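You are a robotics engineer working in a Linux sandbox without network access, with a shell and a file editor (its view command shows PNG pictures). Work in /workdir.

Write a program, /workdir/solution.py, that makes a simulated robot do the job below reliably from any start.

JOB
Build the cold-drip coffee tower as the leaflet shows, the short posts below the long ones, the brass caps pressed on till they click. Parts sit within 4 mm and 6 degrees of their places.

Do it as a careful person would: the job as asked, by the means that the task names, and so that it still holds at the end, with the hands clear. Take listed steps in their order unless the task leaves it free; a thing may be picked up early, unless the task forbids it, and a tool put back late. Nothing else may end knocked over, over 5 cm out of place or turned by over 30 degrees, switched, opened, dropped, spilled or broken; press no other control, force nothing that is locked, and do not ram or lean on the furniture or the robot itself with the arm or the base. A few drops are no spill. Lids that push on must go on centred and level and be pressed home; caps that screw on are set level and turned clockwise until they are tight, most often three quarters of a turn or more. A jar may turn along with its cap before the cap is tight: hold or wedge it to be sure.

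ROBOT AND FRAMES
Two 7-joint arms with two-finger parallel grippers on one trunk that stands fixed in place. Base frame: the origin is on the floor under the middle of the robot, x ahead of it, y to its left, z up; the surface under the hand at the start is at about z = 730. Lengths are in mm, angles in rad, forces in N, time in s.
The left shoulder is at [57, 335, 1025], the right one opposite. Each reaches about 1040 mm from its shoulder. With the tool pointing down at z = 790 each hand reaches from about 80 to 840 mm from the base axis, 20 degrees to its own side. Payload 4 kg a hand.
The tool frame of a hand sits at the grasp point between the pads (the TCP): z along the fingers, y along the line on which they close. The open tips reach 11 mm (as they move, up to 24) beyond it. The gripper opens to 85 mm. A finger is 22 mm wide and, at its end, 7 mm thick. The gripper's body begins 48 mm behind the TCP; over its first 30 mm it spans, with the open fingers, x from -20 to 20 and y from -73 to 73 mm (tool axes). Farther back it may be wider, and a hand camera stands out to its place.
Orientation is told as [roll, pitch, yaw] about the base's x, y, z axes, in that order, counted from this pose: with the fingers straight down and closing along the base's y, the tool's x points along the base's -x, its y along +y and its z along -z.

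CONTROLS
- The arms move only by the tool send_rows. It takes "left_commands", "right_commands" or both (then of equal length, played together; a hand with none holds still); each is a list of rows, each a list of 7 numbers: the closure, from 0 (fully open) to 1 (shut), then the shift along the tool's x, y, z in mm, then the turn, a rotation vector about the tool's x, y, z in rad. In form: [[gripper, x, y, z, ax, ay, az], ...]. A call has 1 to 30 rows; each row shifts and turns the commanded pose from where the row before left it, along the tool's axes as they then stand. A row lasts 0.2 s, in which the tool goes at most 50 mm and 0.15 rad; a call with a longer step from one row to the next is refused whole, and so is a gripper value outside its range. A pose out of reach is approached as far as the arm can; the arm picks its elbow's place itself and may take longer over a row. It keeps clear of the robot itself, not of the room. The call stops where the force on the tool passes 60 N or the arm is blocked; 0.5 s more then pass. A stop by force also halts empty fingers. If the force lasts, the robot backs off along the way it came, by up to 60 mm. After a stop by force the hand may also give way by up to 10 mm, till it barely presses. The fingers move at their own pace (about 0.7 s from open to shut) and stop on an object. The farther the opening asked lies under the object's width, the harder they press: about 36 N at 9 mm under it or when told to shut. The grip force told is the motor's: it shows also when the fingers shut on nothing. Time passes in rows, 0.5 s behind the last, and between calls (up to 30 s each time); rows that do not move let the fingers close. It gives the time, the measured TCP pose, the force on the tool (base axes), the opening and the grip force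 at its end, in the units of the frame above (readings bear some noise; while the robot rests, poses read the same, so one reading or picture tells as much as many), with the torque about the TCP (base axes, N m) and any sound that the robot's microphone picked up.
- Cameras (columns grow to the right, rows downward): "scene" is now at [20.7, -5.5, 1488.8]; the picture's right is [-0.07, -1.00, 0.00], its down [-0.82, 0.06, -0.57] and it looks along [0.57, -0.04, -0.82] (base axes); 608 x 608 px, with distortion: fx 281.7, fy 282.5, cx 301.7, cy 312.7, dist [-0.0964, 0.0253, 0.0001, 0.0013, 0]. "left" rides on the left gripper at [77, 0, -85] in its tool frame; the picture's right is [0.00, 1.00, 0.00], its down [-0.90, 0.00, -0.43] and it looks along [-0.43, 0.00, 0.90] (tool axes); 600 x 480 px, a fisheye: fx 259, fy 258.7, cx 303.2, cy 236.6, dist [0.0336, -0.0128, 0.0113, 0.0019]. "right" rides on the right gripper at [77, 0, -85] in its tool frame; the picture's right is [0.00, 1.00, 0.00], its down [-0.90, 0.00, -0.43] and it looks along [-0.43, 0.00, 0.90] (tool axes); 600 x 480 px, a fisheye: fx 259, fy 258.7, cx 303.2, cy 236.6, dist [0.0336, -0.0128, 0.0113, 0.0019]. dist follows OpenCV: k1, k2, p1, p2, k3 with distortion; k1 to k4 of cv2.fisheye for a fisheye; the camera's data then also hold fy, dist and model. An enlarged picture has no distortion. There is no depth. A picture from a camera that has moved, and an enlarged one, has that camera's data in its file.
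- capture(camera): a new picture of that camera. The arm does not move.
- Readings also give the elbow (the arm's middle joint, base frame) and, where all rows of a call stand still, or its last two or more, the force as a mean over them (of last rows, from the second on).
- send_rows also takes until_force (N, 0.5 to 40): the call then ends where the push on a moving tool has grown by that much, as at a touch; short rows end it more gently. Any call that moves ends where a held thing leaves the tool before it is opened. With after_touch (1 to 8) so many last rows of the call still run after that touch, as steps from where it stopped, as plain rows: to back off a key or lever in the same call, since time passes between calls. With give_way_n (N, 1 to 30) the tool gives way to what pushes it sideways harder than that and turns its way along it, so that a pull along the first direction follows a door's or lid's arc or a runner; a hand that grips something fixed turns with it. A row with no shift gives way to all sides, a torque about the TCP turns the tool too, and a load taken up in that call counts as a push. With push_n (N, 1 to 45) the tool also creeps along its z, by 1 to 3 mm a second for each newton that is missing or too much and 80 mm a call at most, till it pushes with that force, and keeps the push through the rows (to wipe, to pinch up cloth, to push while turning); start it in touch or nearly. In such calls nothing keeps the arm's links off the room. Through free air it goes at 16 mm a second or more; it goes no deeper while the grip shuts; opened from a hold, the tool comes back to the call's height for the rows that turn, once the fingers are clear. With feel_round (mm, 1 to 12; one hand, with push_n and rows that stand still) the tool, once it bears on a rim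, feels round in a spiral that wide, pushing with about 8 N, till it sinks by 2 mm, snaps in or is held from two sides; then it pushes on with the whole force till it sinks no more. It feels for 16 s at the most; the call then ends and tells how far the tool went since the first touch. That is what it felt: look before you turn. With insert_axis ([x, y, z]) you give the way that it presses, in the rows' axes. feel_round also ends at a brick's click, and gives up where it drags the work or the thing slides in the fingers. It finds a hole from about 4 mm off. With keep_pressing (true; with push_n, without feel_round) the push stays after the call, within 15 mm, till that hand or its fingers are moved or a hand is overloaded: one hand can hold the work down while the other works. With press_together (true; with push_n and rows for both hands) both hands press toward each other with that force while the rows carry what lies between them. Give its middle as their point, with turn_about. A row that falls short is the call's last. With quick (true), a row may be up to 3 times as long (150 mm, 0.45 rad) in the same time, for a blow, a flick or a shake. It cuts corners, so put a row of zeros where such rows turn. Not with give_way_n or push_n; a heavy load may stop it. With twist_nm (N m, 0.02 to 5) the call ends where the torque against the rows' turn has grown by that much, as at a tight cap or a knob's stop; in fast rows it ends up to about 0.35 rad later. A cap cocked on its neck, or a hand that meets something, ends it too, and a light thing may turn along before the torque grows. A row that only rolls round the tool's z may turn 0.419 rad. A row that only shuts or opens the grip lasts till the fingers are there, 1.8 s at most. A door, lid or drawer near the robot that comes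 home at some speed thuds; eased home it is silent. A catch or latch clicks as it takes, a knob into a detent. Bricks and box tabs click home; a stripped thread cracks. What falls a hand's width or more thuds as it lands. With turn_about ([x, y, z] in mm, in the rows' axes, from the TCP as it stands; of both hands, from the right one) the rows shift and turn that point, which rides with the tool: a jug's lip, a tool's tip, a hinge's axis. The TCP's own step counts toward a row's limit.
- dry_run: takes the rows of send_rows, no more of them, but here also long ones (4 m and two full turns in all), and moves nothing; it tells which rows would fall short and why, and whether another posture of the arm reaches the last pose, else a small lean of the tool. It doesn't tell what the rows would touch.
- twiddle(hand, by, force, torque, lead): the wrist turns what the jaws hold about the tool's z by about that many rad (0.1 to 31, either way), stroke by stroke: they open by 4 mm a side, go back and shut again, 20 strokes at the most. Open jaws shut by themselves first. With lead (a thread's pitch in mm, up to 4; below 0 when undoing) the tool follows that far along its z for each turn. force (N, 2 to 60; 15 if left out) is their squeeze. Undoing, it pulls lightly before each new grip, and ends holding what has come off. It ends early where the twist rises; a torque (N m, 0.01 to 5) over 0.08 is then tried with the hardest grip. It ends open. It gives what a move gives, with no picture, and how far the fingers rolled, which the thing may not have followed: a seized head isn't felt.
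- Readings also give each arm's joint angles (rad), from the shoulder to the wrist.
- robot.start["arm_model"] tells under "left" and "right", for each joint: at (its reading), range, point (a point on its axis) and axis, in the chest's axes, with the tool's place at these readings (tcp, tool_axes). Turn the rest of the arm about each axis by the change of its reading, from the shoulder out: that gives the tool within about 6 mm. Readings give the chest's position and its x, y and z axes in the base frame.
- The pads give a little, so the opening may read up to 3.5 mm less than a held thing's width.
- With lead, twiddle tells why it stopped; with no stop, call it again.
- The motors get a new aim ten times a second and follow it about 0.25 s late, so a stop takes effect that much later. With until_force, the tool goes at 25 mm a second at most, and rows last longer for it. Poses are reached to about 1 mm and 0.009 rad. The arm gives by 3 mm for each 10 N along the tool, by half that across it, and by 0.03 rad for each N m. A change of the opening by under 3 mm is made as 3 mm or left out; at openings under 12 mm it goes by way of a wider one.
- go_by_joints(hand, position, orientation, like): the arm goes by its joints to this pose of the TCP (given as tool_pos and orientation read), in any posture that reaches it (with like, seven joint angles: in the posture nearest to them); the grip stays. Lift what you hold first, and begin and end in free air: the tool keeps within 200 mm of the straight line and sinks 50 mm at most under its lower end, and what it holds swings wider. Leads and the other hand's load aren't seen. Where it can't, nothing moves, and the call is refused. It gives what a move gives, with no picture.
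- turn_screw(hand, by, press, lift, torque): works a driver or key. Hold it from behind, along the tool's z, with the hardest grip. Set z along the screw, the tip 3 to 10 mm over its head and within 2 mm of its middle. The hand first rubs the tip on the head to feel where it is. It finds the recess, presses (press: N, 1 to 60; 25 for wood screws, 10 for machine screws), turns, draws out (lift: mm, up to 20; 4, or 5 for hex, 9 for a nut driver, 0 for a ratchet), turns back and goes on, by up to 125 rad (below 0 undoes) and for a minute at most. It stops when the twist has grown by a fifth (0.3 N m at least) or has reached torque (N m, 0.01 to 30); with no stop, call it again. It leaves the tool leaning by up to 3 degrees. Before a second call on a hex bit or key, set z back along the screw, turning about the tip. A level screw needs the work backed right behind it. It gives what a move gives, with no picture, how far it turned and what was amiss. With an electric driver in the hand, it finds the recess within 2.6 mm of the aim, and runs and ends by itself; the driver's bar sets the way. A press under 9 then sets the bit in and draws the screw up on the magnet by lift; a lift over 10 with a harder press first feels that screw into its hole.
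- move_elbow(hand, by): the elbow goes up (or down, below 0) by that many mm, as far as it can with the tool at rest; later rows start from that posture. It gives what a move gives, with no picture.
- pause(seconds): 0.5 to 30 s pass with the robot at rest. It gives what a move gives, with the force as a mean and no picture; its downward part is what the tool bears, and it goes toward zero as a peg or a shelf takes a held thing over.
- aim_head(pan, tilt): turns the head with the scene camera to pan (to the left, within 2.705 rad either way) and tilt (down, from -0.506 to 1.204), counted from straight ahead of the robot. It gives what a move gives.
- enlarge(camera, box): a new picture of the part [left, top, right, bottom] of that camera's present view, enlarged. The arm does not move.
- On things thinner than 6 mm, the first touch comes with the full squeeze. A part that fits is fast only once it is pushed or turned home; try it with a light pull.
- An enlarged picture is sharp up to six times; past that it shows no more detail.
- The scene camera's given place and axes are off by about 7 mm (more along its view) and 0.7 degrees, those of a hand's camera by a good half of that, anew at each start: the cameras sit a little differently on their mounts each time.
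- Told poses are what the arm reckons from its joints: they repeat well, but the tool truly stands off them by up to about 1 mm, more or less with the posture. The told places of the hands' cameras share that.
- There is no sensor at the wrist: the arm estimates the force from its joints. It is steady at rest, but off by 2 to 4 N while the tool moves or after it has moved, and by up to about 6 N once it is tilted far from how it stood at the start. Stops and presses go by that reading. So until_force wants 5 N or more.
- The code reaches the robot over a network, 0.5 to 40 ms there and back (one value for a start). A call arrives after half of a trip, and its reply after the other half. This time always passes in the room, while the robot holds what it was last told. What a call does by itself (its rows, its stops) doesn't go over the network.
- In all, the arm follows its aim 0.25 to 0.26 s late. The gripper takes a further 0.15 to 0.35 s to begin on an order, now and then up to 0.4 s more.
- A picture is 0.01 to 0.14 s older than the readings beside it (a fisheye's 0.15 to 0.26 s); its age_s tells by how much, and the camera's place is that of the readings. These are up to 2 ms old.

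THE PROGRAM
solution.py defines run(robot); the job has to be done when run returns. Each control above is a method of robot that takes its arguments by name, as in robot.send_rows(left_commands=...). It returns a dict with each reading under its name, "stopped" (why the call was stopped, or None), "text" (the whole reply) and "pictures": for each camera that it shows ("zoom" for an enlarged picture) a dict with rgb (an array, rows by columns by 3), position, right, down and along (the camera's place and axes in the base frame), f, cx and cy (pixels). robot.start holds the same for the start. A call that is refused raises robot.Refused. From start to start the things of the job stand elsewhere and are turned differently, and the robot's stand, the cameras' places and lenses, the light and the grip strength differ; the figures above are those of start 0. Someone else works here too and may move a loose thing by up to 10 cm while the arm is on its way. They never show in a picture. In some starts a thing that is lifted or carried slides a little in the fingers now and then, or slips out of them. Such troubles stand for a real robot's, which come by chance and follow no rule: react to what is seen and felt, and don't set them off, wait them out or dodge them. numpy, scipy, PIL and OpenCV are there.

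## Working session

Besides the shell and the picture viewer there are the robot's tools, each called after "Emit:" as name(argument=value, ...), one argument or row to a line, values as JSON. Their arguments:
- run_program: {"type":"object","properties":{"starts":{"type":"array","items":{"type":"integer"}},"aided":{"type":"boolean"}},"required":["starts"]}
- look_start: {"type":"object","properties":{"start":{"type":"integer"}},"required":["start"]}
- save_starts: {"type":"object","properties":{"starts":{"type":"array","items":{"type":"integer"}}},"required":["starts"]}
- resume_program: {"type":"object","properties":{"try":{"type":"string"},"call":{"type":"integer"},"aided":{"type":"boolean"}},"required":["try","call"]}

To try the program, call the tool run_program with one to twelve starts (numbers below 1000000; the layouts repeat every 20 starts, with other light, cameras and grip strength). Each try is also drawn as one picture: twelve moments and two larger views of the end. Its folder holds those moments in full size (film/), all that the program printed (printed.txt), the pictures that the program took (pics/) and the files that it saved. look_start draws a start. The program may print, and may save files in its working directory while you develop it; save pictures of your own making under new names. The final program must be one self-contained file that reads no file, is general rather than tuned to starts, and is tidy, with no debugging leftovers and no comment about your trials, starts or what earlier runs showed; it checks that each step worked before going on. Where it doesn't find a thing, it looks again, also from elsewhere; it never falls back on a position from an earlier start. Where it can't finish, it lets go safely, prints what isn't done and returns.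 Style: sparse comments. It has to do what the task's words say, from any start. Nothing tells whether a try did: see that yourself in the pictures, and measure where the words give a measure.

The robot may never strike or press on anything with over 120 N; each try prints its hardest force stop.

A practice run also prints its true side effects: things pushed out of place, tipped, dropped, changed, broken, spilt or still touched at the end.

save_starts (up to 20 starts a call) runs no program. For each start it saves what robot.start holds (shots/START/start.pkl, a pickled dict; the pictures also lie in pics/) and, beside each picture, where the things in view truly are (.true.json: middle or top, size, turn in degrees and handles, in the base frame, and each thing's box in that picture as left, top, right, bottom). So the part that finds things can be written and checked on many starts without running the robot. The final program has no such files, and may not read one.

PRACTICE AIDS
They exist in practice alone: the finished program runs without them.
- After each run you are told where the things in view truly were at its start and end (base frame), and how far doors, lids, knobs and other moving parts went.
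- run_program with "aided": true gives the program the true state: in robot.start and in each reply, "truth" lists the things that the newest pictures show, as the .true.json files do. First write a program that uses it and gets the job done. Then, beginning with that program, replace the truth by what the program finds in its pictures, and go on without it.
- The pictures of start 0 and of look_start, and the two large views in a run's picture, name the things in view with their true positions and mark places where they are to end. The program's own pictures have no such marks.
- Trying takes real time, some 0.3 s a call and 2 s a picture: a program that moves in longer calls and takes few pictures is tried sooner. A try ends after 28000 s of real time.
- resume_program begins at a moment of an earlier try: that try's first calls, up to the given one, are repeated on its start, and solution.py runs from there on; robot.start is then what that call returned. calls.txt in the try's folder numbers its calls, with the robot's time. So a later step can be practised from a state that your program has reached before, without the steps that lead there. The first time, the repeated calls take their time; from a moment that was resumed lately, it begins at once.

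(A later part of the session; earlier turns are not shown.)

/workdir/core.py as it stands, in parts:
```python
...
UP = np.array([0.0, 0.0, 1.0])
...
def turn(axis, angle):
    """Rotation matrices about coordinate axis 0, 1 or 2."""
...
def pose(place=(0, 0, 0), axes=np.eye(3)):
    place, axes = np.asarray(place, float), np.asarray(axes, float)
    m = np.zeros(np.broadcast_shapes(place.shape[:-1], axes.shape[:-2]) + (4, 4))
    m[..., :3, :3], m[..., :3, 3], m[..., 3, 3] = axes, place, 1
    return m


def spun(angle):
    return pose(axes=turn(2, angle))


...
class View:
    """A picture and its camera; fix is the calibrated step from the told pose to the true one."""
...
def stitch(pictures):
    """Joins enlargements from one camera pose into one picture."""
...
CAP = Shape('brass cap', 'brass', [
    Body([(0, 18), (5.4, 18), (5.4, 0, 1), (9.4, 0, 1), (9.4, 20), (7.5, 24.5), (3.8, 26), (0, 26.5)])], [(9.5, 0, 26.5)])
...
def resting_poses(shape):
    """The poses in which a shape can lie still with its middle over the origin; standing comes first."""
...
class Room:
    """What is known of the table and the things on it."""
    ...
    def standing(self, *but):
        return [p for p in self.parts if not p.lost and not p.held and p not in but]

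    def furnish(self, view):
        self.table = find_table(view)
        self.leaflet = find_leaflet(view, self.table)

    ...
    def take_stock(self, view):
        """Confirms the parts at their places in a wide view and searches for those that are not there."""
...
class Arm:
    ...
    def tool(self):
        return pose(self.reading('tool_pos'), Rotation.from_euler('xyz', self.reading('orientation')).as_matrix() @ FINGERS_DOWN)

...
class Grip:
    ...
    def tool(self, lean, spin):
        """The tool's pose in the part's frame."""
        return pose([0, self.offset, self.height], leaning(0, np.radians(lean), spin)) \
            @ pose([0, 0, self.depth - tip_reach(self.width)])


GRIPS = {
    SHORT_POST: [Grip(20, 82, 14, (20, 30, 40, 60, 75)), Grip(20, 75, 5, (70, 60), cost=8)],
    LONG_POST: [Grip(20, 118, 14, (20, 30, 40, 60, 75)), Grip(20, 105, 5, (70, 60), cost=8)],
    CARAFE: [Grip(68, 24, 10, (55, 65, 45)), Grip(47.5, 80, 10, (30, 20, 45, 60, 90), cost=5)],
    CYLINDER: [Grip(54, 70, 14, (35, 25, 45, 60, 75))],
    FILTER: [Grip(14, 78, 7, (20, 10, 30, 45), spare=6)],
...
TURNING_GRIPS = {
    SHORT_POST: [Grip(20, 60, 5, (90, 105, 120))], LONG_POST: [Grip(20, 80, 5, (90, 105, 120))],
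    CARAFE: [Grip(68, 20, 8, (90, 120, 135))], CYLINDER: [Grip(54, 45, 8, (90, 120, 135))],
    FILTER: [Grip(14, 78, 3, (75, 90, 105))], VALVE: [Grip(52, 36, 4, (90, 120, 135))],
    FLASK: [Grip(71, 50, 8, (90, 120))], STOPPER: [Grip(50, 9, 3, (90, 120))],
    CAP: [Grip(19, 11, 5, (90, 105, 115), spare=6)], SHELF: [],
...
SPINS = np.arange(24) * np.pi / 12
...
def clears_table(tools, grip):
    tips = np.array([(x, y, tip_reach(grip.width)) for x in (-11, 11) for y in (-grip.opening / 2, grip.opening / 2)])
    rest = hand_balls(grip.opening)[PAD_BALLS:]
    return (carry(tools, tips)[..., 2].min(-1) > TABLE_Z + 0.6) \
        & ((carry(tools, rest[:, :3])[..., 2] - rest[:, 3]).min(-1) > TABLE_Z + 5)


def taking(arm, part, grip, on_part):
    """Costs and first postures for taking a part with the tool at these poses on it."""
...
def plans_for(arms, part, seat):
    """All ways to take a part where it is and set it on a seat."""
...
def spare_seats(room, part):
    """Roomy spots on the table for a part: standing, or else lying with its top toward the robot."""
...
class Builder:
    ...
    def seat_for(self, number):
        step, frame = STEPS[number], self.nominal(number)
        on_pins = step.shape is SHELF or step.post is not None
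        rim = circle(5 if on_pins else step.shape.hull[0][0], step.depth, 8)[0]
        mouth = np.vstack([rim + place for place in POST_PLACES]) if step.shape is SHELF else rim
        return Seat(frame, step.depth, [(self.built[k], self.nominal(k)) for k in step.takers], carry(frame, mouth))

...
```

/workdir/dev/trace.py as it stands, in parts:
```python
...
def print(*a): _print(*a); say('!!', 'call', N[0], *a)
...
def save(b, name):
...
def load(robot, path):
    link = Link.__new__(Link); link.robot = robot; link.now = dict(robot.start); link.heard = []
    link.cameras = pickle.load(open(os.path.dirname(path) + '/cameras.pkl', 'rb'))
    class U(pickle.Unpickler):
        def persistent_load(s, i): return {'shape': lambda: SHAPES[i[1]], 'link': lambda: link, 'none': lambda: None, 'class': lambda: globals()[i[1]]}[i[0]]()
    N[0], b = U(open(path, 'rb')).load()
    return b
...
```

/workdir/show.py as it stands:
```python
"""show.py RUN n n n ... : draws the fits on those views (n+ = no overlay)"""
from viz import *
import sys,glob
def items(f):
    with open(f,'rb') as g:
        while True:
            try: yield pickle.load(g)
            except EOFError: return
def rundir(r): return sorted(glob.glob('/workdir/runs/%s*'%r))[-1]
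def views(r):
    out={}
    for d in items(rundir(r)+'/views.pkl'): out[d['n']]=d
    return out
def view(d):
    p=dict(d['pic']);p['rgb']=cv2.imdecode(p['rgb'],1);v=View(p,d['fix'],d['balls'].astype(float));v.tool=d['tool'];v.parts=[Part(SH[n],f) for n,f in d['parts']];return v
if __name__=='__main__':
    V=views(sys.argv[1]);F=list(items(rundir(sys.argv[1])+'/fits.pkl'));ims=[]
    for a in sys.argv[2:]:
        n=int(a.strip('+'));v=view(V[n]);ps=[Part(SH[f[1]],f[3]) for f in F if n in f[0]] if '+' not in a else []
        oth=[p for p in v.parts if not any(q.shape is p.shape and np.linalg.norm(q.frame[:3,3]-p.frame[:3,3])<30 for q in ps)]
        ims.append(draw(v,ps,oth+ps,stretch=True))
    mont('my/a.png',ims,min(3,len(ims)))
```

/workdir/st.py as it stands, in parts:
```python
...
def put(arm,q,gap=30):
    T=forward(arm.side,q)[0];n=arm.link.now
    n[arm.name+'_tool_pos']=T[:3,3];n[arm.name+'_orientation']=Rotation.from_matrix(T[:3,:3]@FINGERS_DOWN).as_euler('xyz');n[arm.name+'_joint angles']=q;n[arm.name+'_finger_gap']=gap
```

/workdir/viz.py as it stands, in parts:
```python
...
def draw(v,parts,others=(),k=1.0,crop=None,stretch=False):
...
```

```bash
cd /workdir; ls runs/019_start37 runs/019_start37/pics | head -40; ls runs/019_start37/pics | wc -l; python3 -c "
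import json,glob
for f in sorted(glob.glob('shots/17/pics/*scene*.true.json')): 
    d=json.load(open(f)); d=d['things'] if isinstance(d,dict) else d
    for o in d: print(o['name'],o['centre'],o.get('yaw'))
"; grep -n scene runs/019_start37/calls.txt | head -60 | cut -c1-120
```

```text
runs/019_start37:
calls.txt
film
film.png
pics
printed.txt
solution.py

runs/019_start37/pics:
000_left.json
000_left.png
000_right.json
000_right.png
000_scene.json
000_scene.png
005_scene.json
005_scene.png
006_zoom.json
006_zoom.png
007_zoom.json
007_zoom.png
008_zoom.json
008_zoom.png
009_zoom.json
009_zoom.png
010_zoom.json
010_zoom.png
011_zoom.json
011_zoom.png
012_zoom.json
012_zoom.png
013_zoom.json
013_zoom.png
016_zoom.json
016_zoom.png
017_zoom.json
017_zoom.png
018_zoom.json
018_zoom.png
021_zoom.json
570
tower base [623.0, -33.0, 749.0] -90.0
glass carafe [455.0, -139.0, 773.0] -75.0
short post [436.0, 257.0, 808.0] -92.0
short post [434.0, 197.0, 808.0] -92.0
short post [431.0, 137.0, 808.0] -92.0
round shelf [628.0, 167.0, 736.0] -88.0
long post [496.0, 255.0, 828.0] -92.0
long post [493.0, 195.0, 828.0] -92.0
long post [491.0, 135.0, 828.0] -92.0
round shelf [627.0, -237.0, 736.0] 172.0
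glass cylinder [479.0, -281.0, 775.0] -111.0
coffee filter [470.0, -31.0, 772.0] 83.0
drip valve [462.0, -405.0, 760.0] -88.0
water flask [536.0, -402.0, 811.0] -88.0
flask stopper [404.0, -329.0, 745.0] 90.0
brass cap [464.0, 374.0, 739.0] 152.0
```

View /workdir/runs/019_start37/film.png

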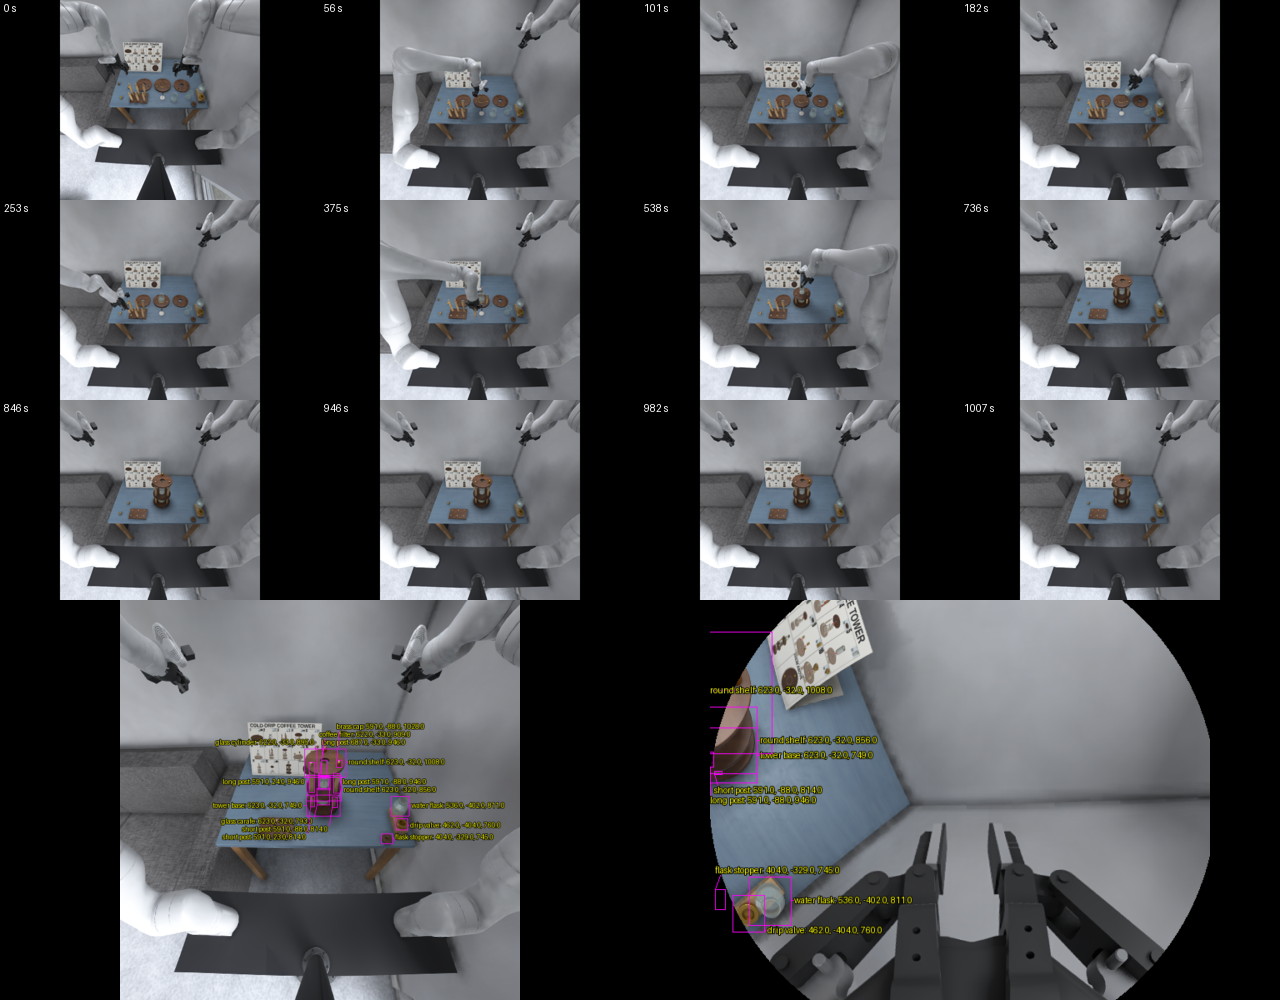

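```bash
cd /workdir && tail -22 runs/019_start37/calls.txt | cut -c1-150; ls runs/019_start37/pics | grep png | tail -12; cat mont.py; cat sc.py; cat st.py
```

```text
568 992.8 s pause
569 993.8 s aim_head
570 994.3 s capture
571 994.4 s enlarge
572 994.4 s enlarge
573 994.5 s enlarge
574 994.5 s enlarge
575 994.5 s enlarge
576 994.5 s enlarge
577 994.6 s enlarge
578 994.6 s enlarge
579 1005.2 s pause
580 1006.2 s aim_head
581 1006.7 s capture
582 1006.8 s enlarge
583 1006.8 s enlarge
584 1006.8 s enlarge
585 1006.9 s enlarge
586 1006.9 s enlarge
587 1006.9 s enlarge
588 1007.0 s enlarge
589 1007.0 s enlarge
618_zoom.png
619_zoom.png
620_zoom.png
623_scene.png
624_zoom.png
625_zoom.png
626_zoom.png
627_zoom.png
628_zoom.png
629_zoom.png
630_zoom.png
631_zoom.png
import sys
from PIL import Image
def mont(out, files, cols, scale=1.0):
    ims=[Image.open(f).convert('RGB') if isinstance(f,str) else f for f in files]
    ims=[i.resize((int(i.width*scale),int(i.height*scale)),Image.LANCZOS) for i in ims]
    w=max(i.width for i in ims);h=max(i.height for i in ims)
    rows=(len(ims)+cols-1)//cols
    M=Image.new('RGB',(w*cols,h*rows))
    for k,i in enumerate(ims): M.paste(i,((k%cols)*w,(k//cols)*h))
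    M.save(out)
if __name__=='__main__':
    mont(sys.argv[1],sys.argv[4:],int(sys.argv[2]),float(sys.argv[3]))
"""sc.py RUN:n:x:y[:size] ... crops of logged views round a table point"""
from show import *
ims=[];C={}
for a in sys.argv[1:]:
    r,n,x,y,*s=a.split(':');s=float(s[0]) if s else 130
    if r not in C: C[r]=views(r)
    v=view(C[r][int(n)]);P=np.array([float(x),float(y),750]);c=v.project(P[None])[0];h=s*v.scale(P)
    im=np.uint8(np.clip(v.picture['rgb']*1.0,0,255));M=np.array([[200/h,0,200-c[0]*200/h],[0,200/h,200-c[1]*200/h]])
    im=cv2.warpAffine(im,M,(400,400),flags=cv2.INTER_CUBIC).astype(float);im=np.uint8(np.clip(im*235/np.percentile(im,99.5),0,255))
    cv2.putText(im,'%s:%s'%(r[-2:],n),(4,14),0,0.5,(255,255,0));ims.append(im)
while len(ims)%4: ims.append(ims[0]*0)
Image.fromarray(np.vstack([np.hstack(ims[i:i+4]) for i in range(0,len(ims),4)])).save('my/a.png')
"""load(run,name) -> builder with a dummy link"""
from viz import *
import core, pickle
np.set_printoptions(precision=2,suppress=True,linewidth=200)
def load(run,name):
    link=Link.__new__(Link);link.now={};link.heard=[];link.cameras=pickle.load(open('runs/%s/cameras.pkl'%run,'rb'))
    class U(pickle.Unpickler):
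        def persistent_load(s,i): return {'shape':lambda:SH[i[1]],'link':lambda:link,'none':lambda:None,'class':lambda:getattr(core,i[1])}[i[0]]()
    n,b=U(open('runs/%s/state_%s.pkl'%(run,name),'rb')).load()
    return b
def put(arm,q,gap=30):
    T=forward(arm.side,q)[0];n=arm.link.now
    n[arm.name+'_tool_pos']=T[:3,3];n[arm.name+'_orientation']=Rotation.from_matrix(T[:3,:3]@FINGERS_DOWN).as_euler('xyz');n[arm.name+'_joint angles']=q;n[arm.name+'_finger_gap']=gap
```

```bash
cd /workdir && python3 mont.py my/a.png 4 0.55 runs/019_start37/pics/62[4-9]_zoom.png runs/019_start37/pics/63[01]_zoom.png; cat runs/019_start37/pics/624_zoom.json; grep -n -B3 -A60 "pause" runs/019_start37/calls.txt | awk '{print $1,$2,$4}' | sed -n 1,400p | tr '\n' ' ' | cut -c1-3500
```

```text
{"position": [23.3, -0.1, 1491.8], "right": [-0.0014, -1.0, 0.0], "down": [-0.7955, 0.0011, -0.606], "along": [0.606, -0.0008, -0.7955], "f": 1288.7, "cx": 856.9, "cy": 418.5, "age_s": 0.083}62-62 139.3 enlarge 63-63 140.4 send_rows 64-64 141.9 send_rows 65:65 143.9 pause 66-66 147.9 go_by_joints 67-67 148.9 aim_head 68-68 149.4 capture 69-69 149.4 enlarge 70-70 149.5 enlarge 71-71 149.5 enlarge 72-72 149.6 enlarge 73-73 149.6 enlarge 74-74 149.6 enlarge 75-75 149.6 enlarge 76-76 149.7 enlarge 77-77 160.4 go_by_joints 78-78 161.1 send_rows 79-79 161.7 enlarge 80-80 163.4 send_rows 81-81 163.9 enlarge 82-82 165.9 send_rows 83-83 167.7 send_rows 84-84 168.3 enlarge 85-85 170.9 send_rows 86-86 171.4 enlarge 87-87 175.4 go_by_joints 88-88 177.4 go_by_joints 89-89 177.9 enlarge 90-90 181.9 go_by_joints 91-91 182.9 go_by_joints 92-92 183.5 enlarge 93-93 186.4 send_rows 94-94 187.2 go_by_joints 95-95 187.8 enlarge 96-96 189.8 go_by_joints 97-97 191.3 send_rows 98-98 192.0 send_rows 99-99 192.6 enlarge 100-100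 194.4 send_rows 101-101 195.2 go_by_joints 102-102 196.7 send_rows 103-103 197.4 send_rows 104-104 198.0 enlarge 105-105 200.2 send_rows 106-106 200.9 go_by_joints 107-107 202.5 send_rows 108-108 203.2 send_rows 109-109 203.7 enlarge 110-110 205.6 send_rows 111-111 207.1 go_by_joints 112-112 207.6 enlarge 113-113 210.4 send_rows 114-114 211.2 go_by_joints 115-115 211.8 enlarge 116-116 213.8 go_by_joints 117-117 215.3 send_rows 118-118 216.0 send_rows 119-119 216.6 enlarge 120-120 218.6 send_rows 121-121 219.4 go_by_joints 122-122 220.9 send_rows 123-123 221.6 send_rows 124-124 222.2 enlarge 125-125 224.2 send_rows --   377-377 718.7 send_rows 378-378 720.5 send_rows 379-379 721.0 enlarge 380:380 730.8 pause 381-381 735.0 go_by_joints 382-382 736.0 aim_head 383-383 736.5 capture 384-384 736.5 enlarge 385-385 736.6 enlarge 386-386 736.6 enlarge 387-387 736.7 enlarge 388-388 736.7 enlarge 389-389 736.7 enlarge 390-390 736.8 enlarge 391-391 736.8 enlarge 392:392 747.0 pause 393-393 748.0 aim_head 394-394 748.6 capture 395-395 748.6 enlarge 396-396 748.7 enlarge 397-397 748.7 enlarge 398-398 748.7 enlarge 399-399 748.8 enlarge 400-400 748.8 enlarge 401-401 748.8 enlarge 402-402 748.9 enlarge 403:403 758.7 pause 404-404 759.7 aim_head 405-405 760.2 capture 406-406 760.3 enlarge 407-407 760.3 enlarge 408-408 760.4 enlarge 409-409 760.4 enlarge 410-410 760.4 enlarge 411-411 760.4 enlarge 412-412 760.5 enlarge 413-413 760.5 enlarge 414-414 766.0 go_by_joints 415-415 767.3 send_rows 416-416 767.9 enlarge 417-417 776.9 go_by_joints 418-418 777.6 send_rows 419-419 778.1 enlarge 420-420 780.6 send_rows 421-421 781.1 enlarge 422-422 783.8 send_rows 423-423 785.1 send_rows 424-424 785.6 enlarge 425-425 788.2 send_rows 426-426 788.8 enlarge 427-427 797.1 go_by_joints 428-428 800.1 go_by_joints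 429-429 800.6 enlarge 430-430 802.4 send_rows 431-431 803.2 go_by_joints 432-432 803.7 enlarge 433-433 805.2 go_by_joints 434-434 807.1 send_rows 435-435 807.8 send_rows 436-436 808.4 enlarge 437-437 810.0 send_rows 438-438 811.1 send_rows 439-439 812.4 send_rows 440-440 816.0 send_rows 441-441 816.7 send_rows 442-442 817.5 send_rows 443-443 819.4 send_rows 444:444 827.9 pause 445-445 830.6 go_by_joints 446-446 833.3 go_by_joints 447-447 834.3 aim_head 448-448 834.8 capture 449-449 834.9 enlarge 450-450 834.9 enlarge 451-451 834.9 enlarge 452-452 835.0 enlarge 453-453 835.0 enlarge 454-454 835.0 enlarge 455-455 835.0 enlarge 456-456 835.1 enlarge 457:457 845.0 pause 458-458 846.0 aim_head 459-459 846.5 capture 460-460 846.6 enlarge 461-461 846.6 enlarge 462-462 846.6 enlarge 463-463 846.7 enlarge 464-464 846.7 enlarge 465-465 846.7 enlarge 466-466 846.
```

View /workdir/my/a.png

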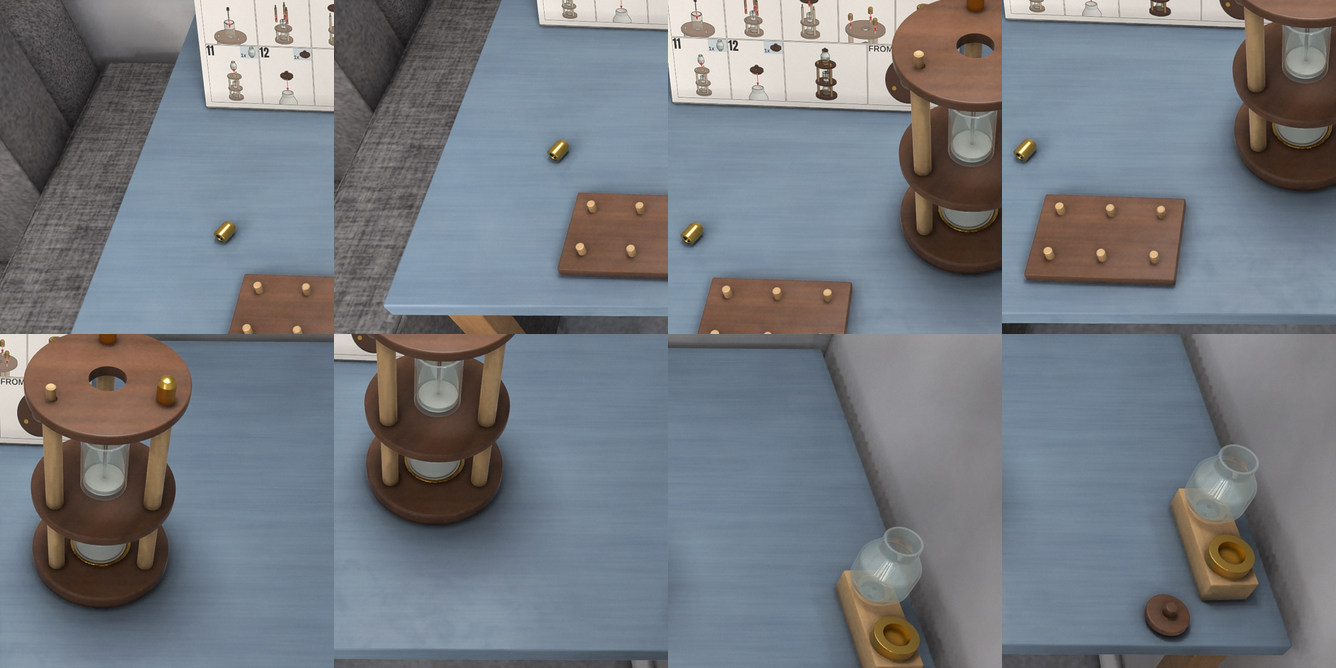

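```bash
cd /workdir && cat viz.py | head -40; cat > t19.py <<'E'
from st import *
import json,glob
from PIL import Image
def pic(run,name):
    d=json.load(open('runs/%s/pics/%s.json'%(run,name)));d['rgb']=np.array(Image.open('runs/%s/pics/%s.png'%(run,name)).convert('RGB'))
    return {k:(np.array(v) if isinstance(v,list) else v) for k,v in d.items()}
if __name__=='__main__':
    run='019_start37'
    b=load('017_start28','13');room=b.room
    room.furnish(View(pic(run,'623_scene'),np.zeros(6)));print(room.table,room.leaflet)
    v=View(stitch([pic(run,'%d_zoom'%k) for k in range(624,632)]),np.zeros(6))
    room.put(room.base,pose([623,-32,730],turn(2,0.)))
    for p in room.parts:
        if not p.built and p is not room.base: p.lost=True;p.frame=None
    room.take_stock(v)
    for p in room.standing(): print(p.shape.name,p.middle,p.frame[:3,2],p.built)
    cap=[p for p in room.standing() if p.shape is CAP and not p.built][0]
    for a in b.arms: put(a,a.rest)
    for s in spare_seats(room,cap): print('spare',s.frame[:3,3],s.frame[:3,2],len(plans_for(b.arms,cap,s)))
    for g in GRIPS[CAP]+TURNING_GRIPS[CAP]:
      for lean in g.leans:
        for spin in (np.pi,0):
            on=spun(SPINS)@g.tool(lean,spin);tools=cap.frame@on
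            print(lean,spin,'table',clears_table(tools,g).nonzero()[0],[np.isfinite(taking(a,cap,g,on)[0]).nonzero()[0] for a in b.arms])
E
python3 t19.py
```

```text
from core import *
from PIL import Image
from mont import mont
def draw(v,parts,others=(),k=1.0,crop=None,stretch=False):
    im=v.picture['rgb'].astype(float)
    if stretch:
        lo,hi=np.percentile(im,[1,99]);im=(im-lo)/(hi-lo)*255
    im=cv2.resize(np.clip(im,0,255).astype(np.uint8),None,fx=k,fy=k,interpolation=cv2.INTER_CUBIC);U=[]
    for p in parts:
        pts,t=outline(p.shape,p.frame,v,[o for o in others if o is not p])
        for u in (v.project(carry(p.frame,pts))+.5)*k: cv2.circle(im,tuple(u.astype(int)),1,(255,0,255),-1);U.append(u)
    im=Image.fromarray(im)
    if crop and U:
        c=(np.min(U,0)+np.max(U,0))/2;h=max(np.ptp(U,axis=0).max()/2*1.15,40)
        im=im.crop((int(c[0]-h),int(c[1]-h),int(c[0]+h),int(c[1]+h))).resize((crop,crop),Image.LANCZOS)
    return im
import json,pickle
SH={s.name:s for s in(BASE,SHELF,SHORT_POST,LONG_POST,CARAFE,CYLINDER,FLASK,FILTER,VALVE,STOPPER,CAP)}
def true_frame(o):
    sh=SH[o['name']]
    if o['tilt']<5: return pose([*o['centre'][:2],o['foot_top_z'][0]],turn(2,np.radians(o['yaw']+90)))
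    A=turn(2,np.radians(o['yaw']))@turn(1,np.radians(o['tilt']));return pose(o['centre']-A[:,2]*sh.height/2,A)
def truth(s):
    seen={}
    for c in('scene','left','right'):
        for o in json.load(open(f'/workdir/shots/{s%20}/pics/000_{c}.true.json'))['things']: seen[o['name'],tuple(o['centre'])]=o
    return [Part(SH[o['name']],true_frame(o)) for o in seen.values()]
(array([[  1.,   0.,   0., 724.],
       [  0.,   1.,   0.,  18.],
       [  0.,   0.,   1., 730.],
       [  0.,   0.,   0.,   1.]]), array([358., 476.])) (array([[  1.  ,   0.04,   0.  , 930.91],
       [ -0.04,   1.  ,   0.  , 249.76],
       [  0.  ,   0.  ,   1.  , 730.  ],
       [  0.  ,   0.  ,   0.  ,   1.  ]]), array([103.  , 195.64, 320.  ]))
long post [686.98 -30.65 946.  ] [0. 0. 1.] True
long post [590.9   24.45 946.  ] [0. 0. 1.] True
long post [590.85 -87.82 946.  ] [0. 0. 1.] True
short post [685.8  -32.56 814.  ] [0. 0. 1.] True
short post [589.14  22.8  814.  ] [0. 0. 1.] True
short post [591.33 -87.99 814.  ] [0. 0. 1.] True
tower base [623. -32. 742.] [0. 0. 1.] False
round shelf [ 621.32  -32.2  1008.  ] [0. 0. 1.] True
round shelf [621.93 -32.48 856.  ] [0. 0. 1.] True
drip valve [ 463.5 -395.5  760. ] [0. 0. 1.] False
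coffee filter [622.25 -32.83 909.5 ] [0. 0. 1.] True
flask stopper [ 406. -318.  745.] [0. 0. 1.] False
water flask [ 533.5 -390.5  811. ] [0. 0. 1.] False
glass cylinder [621.49 -31.91 895.  ] [0. 0. 1.] True
glass carafe [623.27 -31.15 793.  ] [0. 0. 1.] True
brass cap [591.  327.  739.4] [-0.95  0.31  0.  ] False
brass cap [ 590.9    24.45 1027.25] [0. 0. 1.] True
brass cap [ 686.98  -30.65 1027.25] [0. 0. 1.] True
spare [559.25 232.   739.4 ] [-1.  0.  0.] 20
spare [ 539.25 -268.    739.4 ] [-1.  0.  0.] 12
70 3.141592653589793 table [0] [array([0]), array([], dtype=int64)]
70 0 table [0] [array([0]), array([], dtype=int64)]
80 3.141592653589793 table [0] [array([0]), array([], dtype=int64)]
80 0 table [0] [array([0]), array([], dtype=int64)]
60 3.141592653589793 table [] [array([], dtype=int64), array([], dtype=int64)]
60 0 table [] [array([], dtype=int64), array([], dtype=int64)]
90 3.141592653589793 table [0] [array([0]), array([], dtype=int64)]
90 0 table [0] [array([0]), array([], dtype=int64)]
105 3.141592653589793 table [0] [array([0]), array([], dtype=int64)]
105 0 table [0] [array([0]), array([], dtype=int64)]
115 3.141592653589793 table [] [array([], dtype=int64), array([], dtype=int64)]
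115 0 table [] [array([], dtype=int64), array([], dtype=int64)]
```

```bash
cd /workdir && cat >> t19.py <<'E'
    mid=cap.middle
    for yaw in range(-90,91,15):
        cap.frame=pose(mid*[1,1,0]+730*UP)@spun(np.radians(yaw))@resting_poses(CAP)[-1]
        print(yaw,cap.frame[:3,2],[len(plans_for(b.arms,cap,s)) for s in [b.seat_for(13)]+spare_seats(room,cap)],
          [(lean,int(spin),a.name[0]) for g in GRIPS[CAP]+TURNING_GRIPS[CAP] for lean in g.leans for spin in (np.pi,0) for a in b.arms if np.isfinite(taking(a,cap,g,spun(SPINS)@g.tool(lean,spin))[0]).any()])
    print([r[:3,2] for r in resting_poses(CAP)])
E
python3 t19.py | tail -14;  ls runs/019_start37/pics | grep png | awk -F_ '$1>395 && $1<425' | tr '\n' ' '
```

```text
-90 [ 0. -1.  0.] [4, 20, 12] [(70, 3, 'l'), (70, 0, 'l'), (80, 3, 'l'), (80, 0, 'l'), (90, 3, 'l'), (90, 0, 'l'), (105, 3, 'l'), (105, 0, 'l')]
-75 [ 0.26 -0.97  0.  ] [4, 20, 12] [(70, 3, 'l'), (70, 0, 'l'), (80, 3, 'l'), (80, 0, 'l'), (90, 3, 'l'), (90, 0, 'l'), (105, 3, 'l'), (105, 0, 'l')]
-60 [ 0.5  -0.87  0.  ] [4, 20, 12] [(70, 3, 'l'), (70, 0, 'l'), (80, 3, 'l'), (80, 0, 'l'), (90, 3, 'l'), (90, 0, 'l'), (105, 3, 'l'), (105, 0, 'l')]
-45 [ 0.71 -0.71  0.  ] [4, 20, 12] [(70, 3, 'l'), (70, 0, 'l'), (80, 3, 'l'), (80, 0, 'l'), (90, 3, 'l'), (90, 0, 'l'), (105, 3, 'l'), (105, 0, 'l')]
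-30 [ 0.87 -0.5   0.  ] [4, 20, 12] [(70, 3, 'l'), (70, 0, 'l'), (80, 3, 'l'), (80, 0, 'l'), (90, 3, 'l'), (90, 0, 'l'), (105, 3, 'l'), (105, 0, 'l')]
-15 [ 0.97 -0.26  0.  ] [4, 20, 12] [(70, 3, 'l'), (70, 0, 'l'), (80, 3, 'l'), (80, 0, 'l'), (90, 3, 'l'), (90, 0, 'l'), (105, 3, 'l'), (105, 0, 'l')]
0 [1. 0. 0.] [4, 20, 12] [(70, 3, 'l'), (70, 0, 'l'), (80, 3, 'l'), (80, 0, 'l'), (90, 3, 'l'), (90, 0, 'l'), (105, 3, 'l'), (105, 0, 'l')]
15 [0.97 0.26 0.  ] [4, 20, 12] [(70, 3, 'l'), (70, 0, 'l'), (80, 3, 'l'), (80, 0, 'l'), (90, 3, 'l'), (90, 0, 'l'), (105, 3, 'l'), (105, 0, 'l')]
30 [0.87 0.5  0.  ] [4, 20, 12] [(70, 3, 'l'), (70, 0, 'l'), (80, 3, 'l'), (80, 0, 'l'), (90, 3, 'l'), (90, 0, 'l'), (105, 3, 'l'), (105, 0, 'l')]
45 [0.71 0.71 0.  ] [4, 20, 12] [(70, 3, 'l'), (70, 0, 'l'), (80, 3, 'l'), (80, 0, 'l'), (90, 3, 'l'), (90, 0, 'l'), (105, 3, 'l'), (105, 0, 'l')]
60 [0.5  0.87 0.  ] [4, 20, 12] [(70, 3, 'l'), (70, 0, 'l'), (80, 3, 'l'), (80, 0, 'l'), (90, 3, 'l'), (90, 0, 'l'), (105, 3, 'l'), (105, 0, 'l')]
75 [0.26 0.97 0.  ] [4, 20, 12] [(70, 3, 'l'), (70, 0, 'l'), (80, 3, 'l'), (80, 0, 'l'), (90, 3, 'l'), (90, 0, 'l'), (105, 3, 'l'), (105, 0, 'l')]
90 [0. 1. 0.] [4, 20, 12] [(70, 3, 'l'), (70, 0, 'l'), (80, 3, 'l'), (80, 0, 'l'), (90, 3, 'l'), (90, 0, 'l'), (105, 3, 'l'), (105, 0, 'l')]
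[array([0., 0., 1.]), array([1., 0., 0.])]
398_zoom.png 400_zoom.png 403_zoom.png 405_zoom.png 408_zoom.png 411_zoom.png 415_zoom.png 418_zoom.png 423_scene.png 424_zoom.png 
```

```bash
cd /workdir && sed -n 365,380p runs/019_start37/calls.txt | tr '\n' ';'; cat runs/019_start37/pics/418_zoom.json; python3 mont.py my/a.png 4 0.5 runs/019_start37/pics/{405,408,411,415,418,424,425,426}_zoom.png
```

```text
365 698.4 s send_rows;366 698.9 s enlarge;367 705.3 s go_by_joints;368 706.8 s go_by_joints;369 707.4 s enlarge;370 709.8 s send_rows;371 710.7 s go_by_joints;372 711.2 s enlarge;373 713.0 s go_by_joints;374 715.5 s send_rows;375 716.2 s send_rows;376 716.7 s enlarge;377 718.7 s send_rows;378 720.5 s send_rows;379 721.0 s enlarge;380 730.8 s pause;{"position": [685.5, -10.1, 1178.8], "right": [-0.4923, -0.8704, -0.0013], "down": [-0.847, 0.4786, 0.2312], "along": [-0.2007, 0.1148, -0.9729], "f": 453.8, "cx": 140.6, "cy": 322.7, "age_s": 0.185}
```

View /workdir/my/a.png

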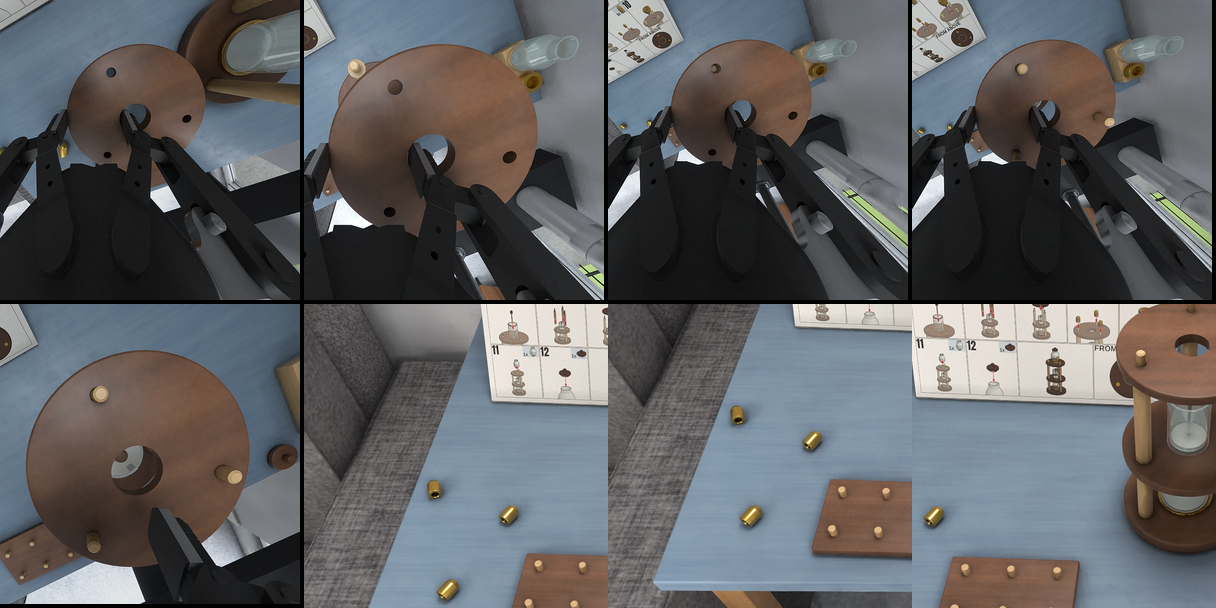

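```bash
cd /workdir && grep -n -A9 aim_head runs/019_start37/calls.txt | awk '{print $1,$4}' | head -36 | tr '\n' ' '; ls runs/019_start37/pics | grep scene.png | head -5; cat > t20.py <<'E'
from t19 import *
run='019_start37'
sc=sorted(int(f.split('/')[-1][:3]) for f in glob.glob('runs/%s/pics/*_scene.png'%run))[1:4]
for s in sc:
    room=Room();room.furnish(View(pic(run,'%03d_scene'%s),np.zeros(6)))
    v=View(stitch([pic(run,'%03d_zoom'%k) for k in range(s+1,s+9)]),np.zeros(6))
    room.take_stock(v);print(s)
    for p in room.parts[6:]: print('  ',p.shape.name,None if p.lost else (p.middle,p.frame[:3,2]))
E
python3 t20.py
```

```text
3:3 aim_head 4-4 capture 5-5 enlarge 6-6 enlarge 7-7 enlarge 8-8 enlarge 9-9 enlarge 10-10 enlarge 11-11 enlarge 12-12 enlarge --  31:31 aim_head 32-32 capture 33-33 enlarge 34-34 enlarge 35-35 enlarge 36-36 enlarge 37-37 enlarge 38-38 enlarge 39-39 enlarge 40-40 enlarge --  67:67 aim_head 68-68 capture 69-69 enlarge 70-70 enlarge 71-71 enlarge 72-72 enlarge 73-73 enlarge 74-74 enlarge 75-75 enlarge 76-76 enlarge --  382:382 aim_head 383-383 capture 384-384 enlarge 000_scene.png
005_scene.png
039_scene.png
082_scene.png
423_scene.png
5
   tower base (array([623.5, -24. , 742. ]), array([0., 0., 1.]))
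   round shelf (array([ 626., -228.,  736.]), array([0., 0., 1.]))
   round shelf (array([631. , 174.5, 736. ]), array([0., 0., 1.]))
   drip valve (array([ 463.5, -395.5,  760. ]), array([0., 0., 1.]))
   coffee filter (array([473.5, -23. , 772.5]), array([0., 0., 1.]))
   flask stopper (array([ 403.5, -318. ,  745. ]), array([0., 0., 1.]))
   water flask (array([ 533.5, -390.5,  811. ]), array([0., 0., 1.]))
   glass cylinder (array([ 478.5, -270.5,  775. ]), array([0., 0., 1.]))
   glass carafe (array([ 456. , -130.5,  773. ]), array([0., 0., 1.]))
   brass cap (array([641. , 449.5, 739.4]), array([-0.95, -0.31,  0.  ]))
   brass cap (array([463.5, 379.5, 739.4]), array([-0.95,  0.31,  0.  ]))
   brass cap (array([1058.5,   42. ,  739.4]), array([0., 1., 0.]))
39
   tower base (array([623.5, -24. , 742. ]), array([0., 0., 1.]))
   round shelf (array([ 626., -228.,  736.]), array([0., 0., 1.]))
   round shelf (array([631. , 174.5, 736. ]), array([0., 0., 1.]))
   drip valve (array([ 463.5, -395.5,  760. ]), array([0., 0., 1.]))
   coffee filter (array([473.5, -23. , 772.5]), array([0., 0., 1.]))
   flask stopper (array([ 406., -318.,  745.]), array([0., 0., 1.]))
   water flask (array([ 533.5, -390.5,  811. ]), array([0., 0., 1.]))
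   glass cylinder (array([ 478.5, -270.5,  775. ]), array([0., 0., 1.]))
   glass carafe (array([ 458.5, -130.5,  773. ]), array([0., 0., 1.]))
   brass cap (array([641. , 449.5, 739.4]), array([-0.95, -0.31,  0.  ]))
   brass cap (array([463.5, 379.5, 739.4]), array([-0.95,  0.31,  0.  ]))
   brass cap (array([1058.5,   42. ,  739.4]), array([0., 1., 0.]))
82
   tower base (array([623.5, -24.5, 742. ]), array([0., 0., 1.]))
   round shelf (array([ 626., -227.,  736.]), array([0., 0., 1.]))
   round shelf (array([631. , 174.5, 736. ]), array([0., 0., 1.]))
   drip valve (array([ 463.5, -394.5,  760. ]), array([0., 0., 1.]))
   coffee filter (array([473.5, -22. , 772.5]), array([0., 0., 1.]))
   flask stopper (array([ 403.5, -317. ,  745. ]), array([0., 0., 1.]))
   water flask (array([ 533.5, -389.5,  811. ]), array([0., 0., 1.]))
   glass cylinder (array([ 478.5, -269.5,  775. ]), array([0., 0., 1.]))
   glass carafe (array([421. , -89.5, 773. ]), array([0., 0., 1.]))
   brass cap (array([641. , 450.5, 739.4]), array([-0.95, -0.31,  0.  ]))
   brass cap (array([463.5, 380.5, 739.4]), array([-0.95,  0.31,  0.  ]))
   brass cap None
```

```bash
cd /workdir && cat > t20.py <<'E'
from t19 import *
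run='019_start37'
s=5
room=Room();room.furnish(View(pic(run,'%03d_scene'%s),np.zeros(6)))
v=View(stitch([pic(run,'%03d_zoom'%k) for k in range(s+1,s+9)]),np.zeros(6))
room.take_stock(v)
draw(v,room.standing(),k=0.8).save('my/a.png')
E
python3 t20.py; python3 t18.py 018_start32 018_start33 018_start34 018_start36
```

```text
== 018_start32
119 spost z68 -> 134 post [459, 125, 745] t86 d85 | and cannot be ,GAVEUP
268 cylinder z112 -> 283 cylinder [483, -171, 757] t90 d123 | ok
321 filter z211 -> 336 filter [451, 4, 772] t0 d92 | ok
370 lpost z40 -> 387  | ok
423 lpost z119 -> 438 post [606, 203, 752] t90 d94 | ok
533 shelf z61 -> 548 post [614, 210, 752] t90 d36 | ok
585 cap z193 -> 600 cap [732, 6, 739] t90 d158 | and cannot be ,goes on its se,GAVEUP
793 valve z21 -> 810  | ok
845 flask z113 -> 860 flask [646, -99, 765] t90 d85 | not where it w,fingers as it ,GAVEUP
932 stopper z107 -> 947 stopper [394, -390, 745] t0 d118 | ok
== 018_start33
64 carafe z71 -> 77 carafe [534, -33, 762] t92 d78; filter [477, -55, 772] t0 d133 | not where it w,and cannot be ,GAVEUP
108 spost z49 -> 123  | ok
158 spost z64 -> 173  | ok
211 spost z140 -> 224 carafe [531, -28, 762] t101 d34; post [954, -90, 10] t90 d461 | ok
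510 cylinder z74 -> 523 cylinder [565, -297, 757] t90 d91 | ok
653 filter z172 -> 666 carafe [468, -68, 764] t90 d106; filter [588, 12, 792] t0 d40 | fingers as it 
737 lpost z44 -> 752  | ok
787 lpost z168 -> 800 post [576, 157, 752] t82 d94 | ok
1404 shelf z31 -> 1419  | ok
1589 cap z245 -> 1602 cap [578, 69, 739] t90 d20 | GAVEUP
1632 valve z251 -> 1645 valve [628, -116, 747] t51 d14 | ok
1681 flask z303 -> 1694 flask [842, 107, 772] t59 d149 | on the water f,not where it w,GAVEUP
1749 stopper z21 -> 1764 stopper [436, -384, 745] t0 d8 | fingers as it ,GAVEUP
== 018_start34
64 carafe z63 -> 77 carafe [640, -121, 781] t19 d16 | ok
127 spost z76 -> 141 post [748, 497, 1258] t51 d420 | ok
445 shelf z40 -> 460  | ok
491 cylinder z43 -> 506 cylinder [438, -14, 775] t0 d13 | ok
537 filter z36 -> 552  | ok
584 lpost z37 -> 599  | ok
634 lpost z87 -> 647 post [546, 188, 828] t0 d2 | ok
701 lpost z50 -> 716  | ok
752 shelf z275 -> 765 post [607, 58, 814] t3 d79; post [704, 2, 814] t3 d84; shelf [670, 62, 810] t65 d24 | not where it w,GAVEUP
864 cap z66 -> 878 cap [443, 51, 739] t90 d74 | not where it w,fingers as it 
988 cap z68 -> 1003  | ok
1060 valve z132 -> 1073 cylinder [567, -159, 775] t0 d83; valve [617, -121, 754] t180 d112 | not where it w,GAVEUP
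1113 flask z36 -> 1129  | ok
== 018_start36
65 carafe z60 -> 80 carafe [608, -183, 762] t101 d97 | ok
120 spost z63 -> 135 post [687, 114, 740] t90 d82 | ok
203 spost z47 -> 220  | ok
308 cylinder z167 -> 323 cylinder [736, -311, 1247] t46 d350 | and cannot be ,GAVEUP
356 filter z64 -> 371 filter [447, -316, 772] t0 d1 | ok
407 lpost z159 -> 422 post [646, 108, 814] t0 d1 | sliding in the,way to its sea,fingers as it ,GAVEUP
733 lpost z138 -> 748 post [622, 147, 814] t0 d3 | fingers as it ,GAVEUP
857 lpost z101 -> 872 post [644, 211, 752] t90 d98 | ok
973 cap z54 -> 988 cap [501, 399, 739] t90 d28 | fingers as it 
1065 cap z53 -> 1082  | ok
1173 cap z203 -> 1188  | ok
1342 flask z202 -> 1357 flask [666, -120, 766] t90 d75 | ok
```

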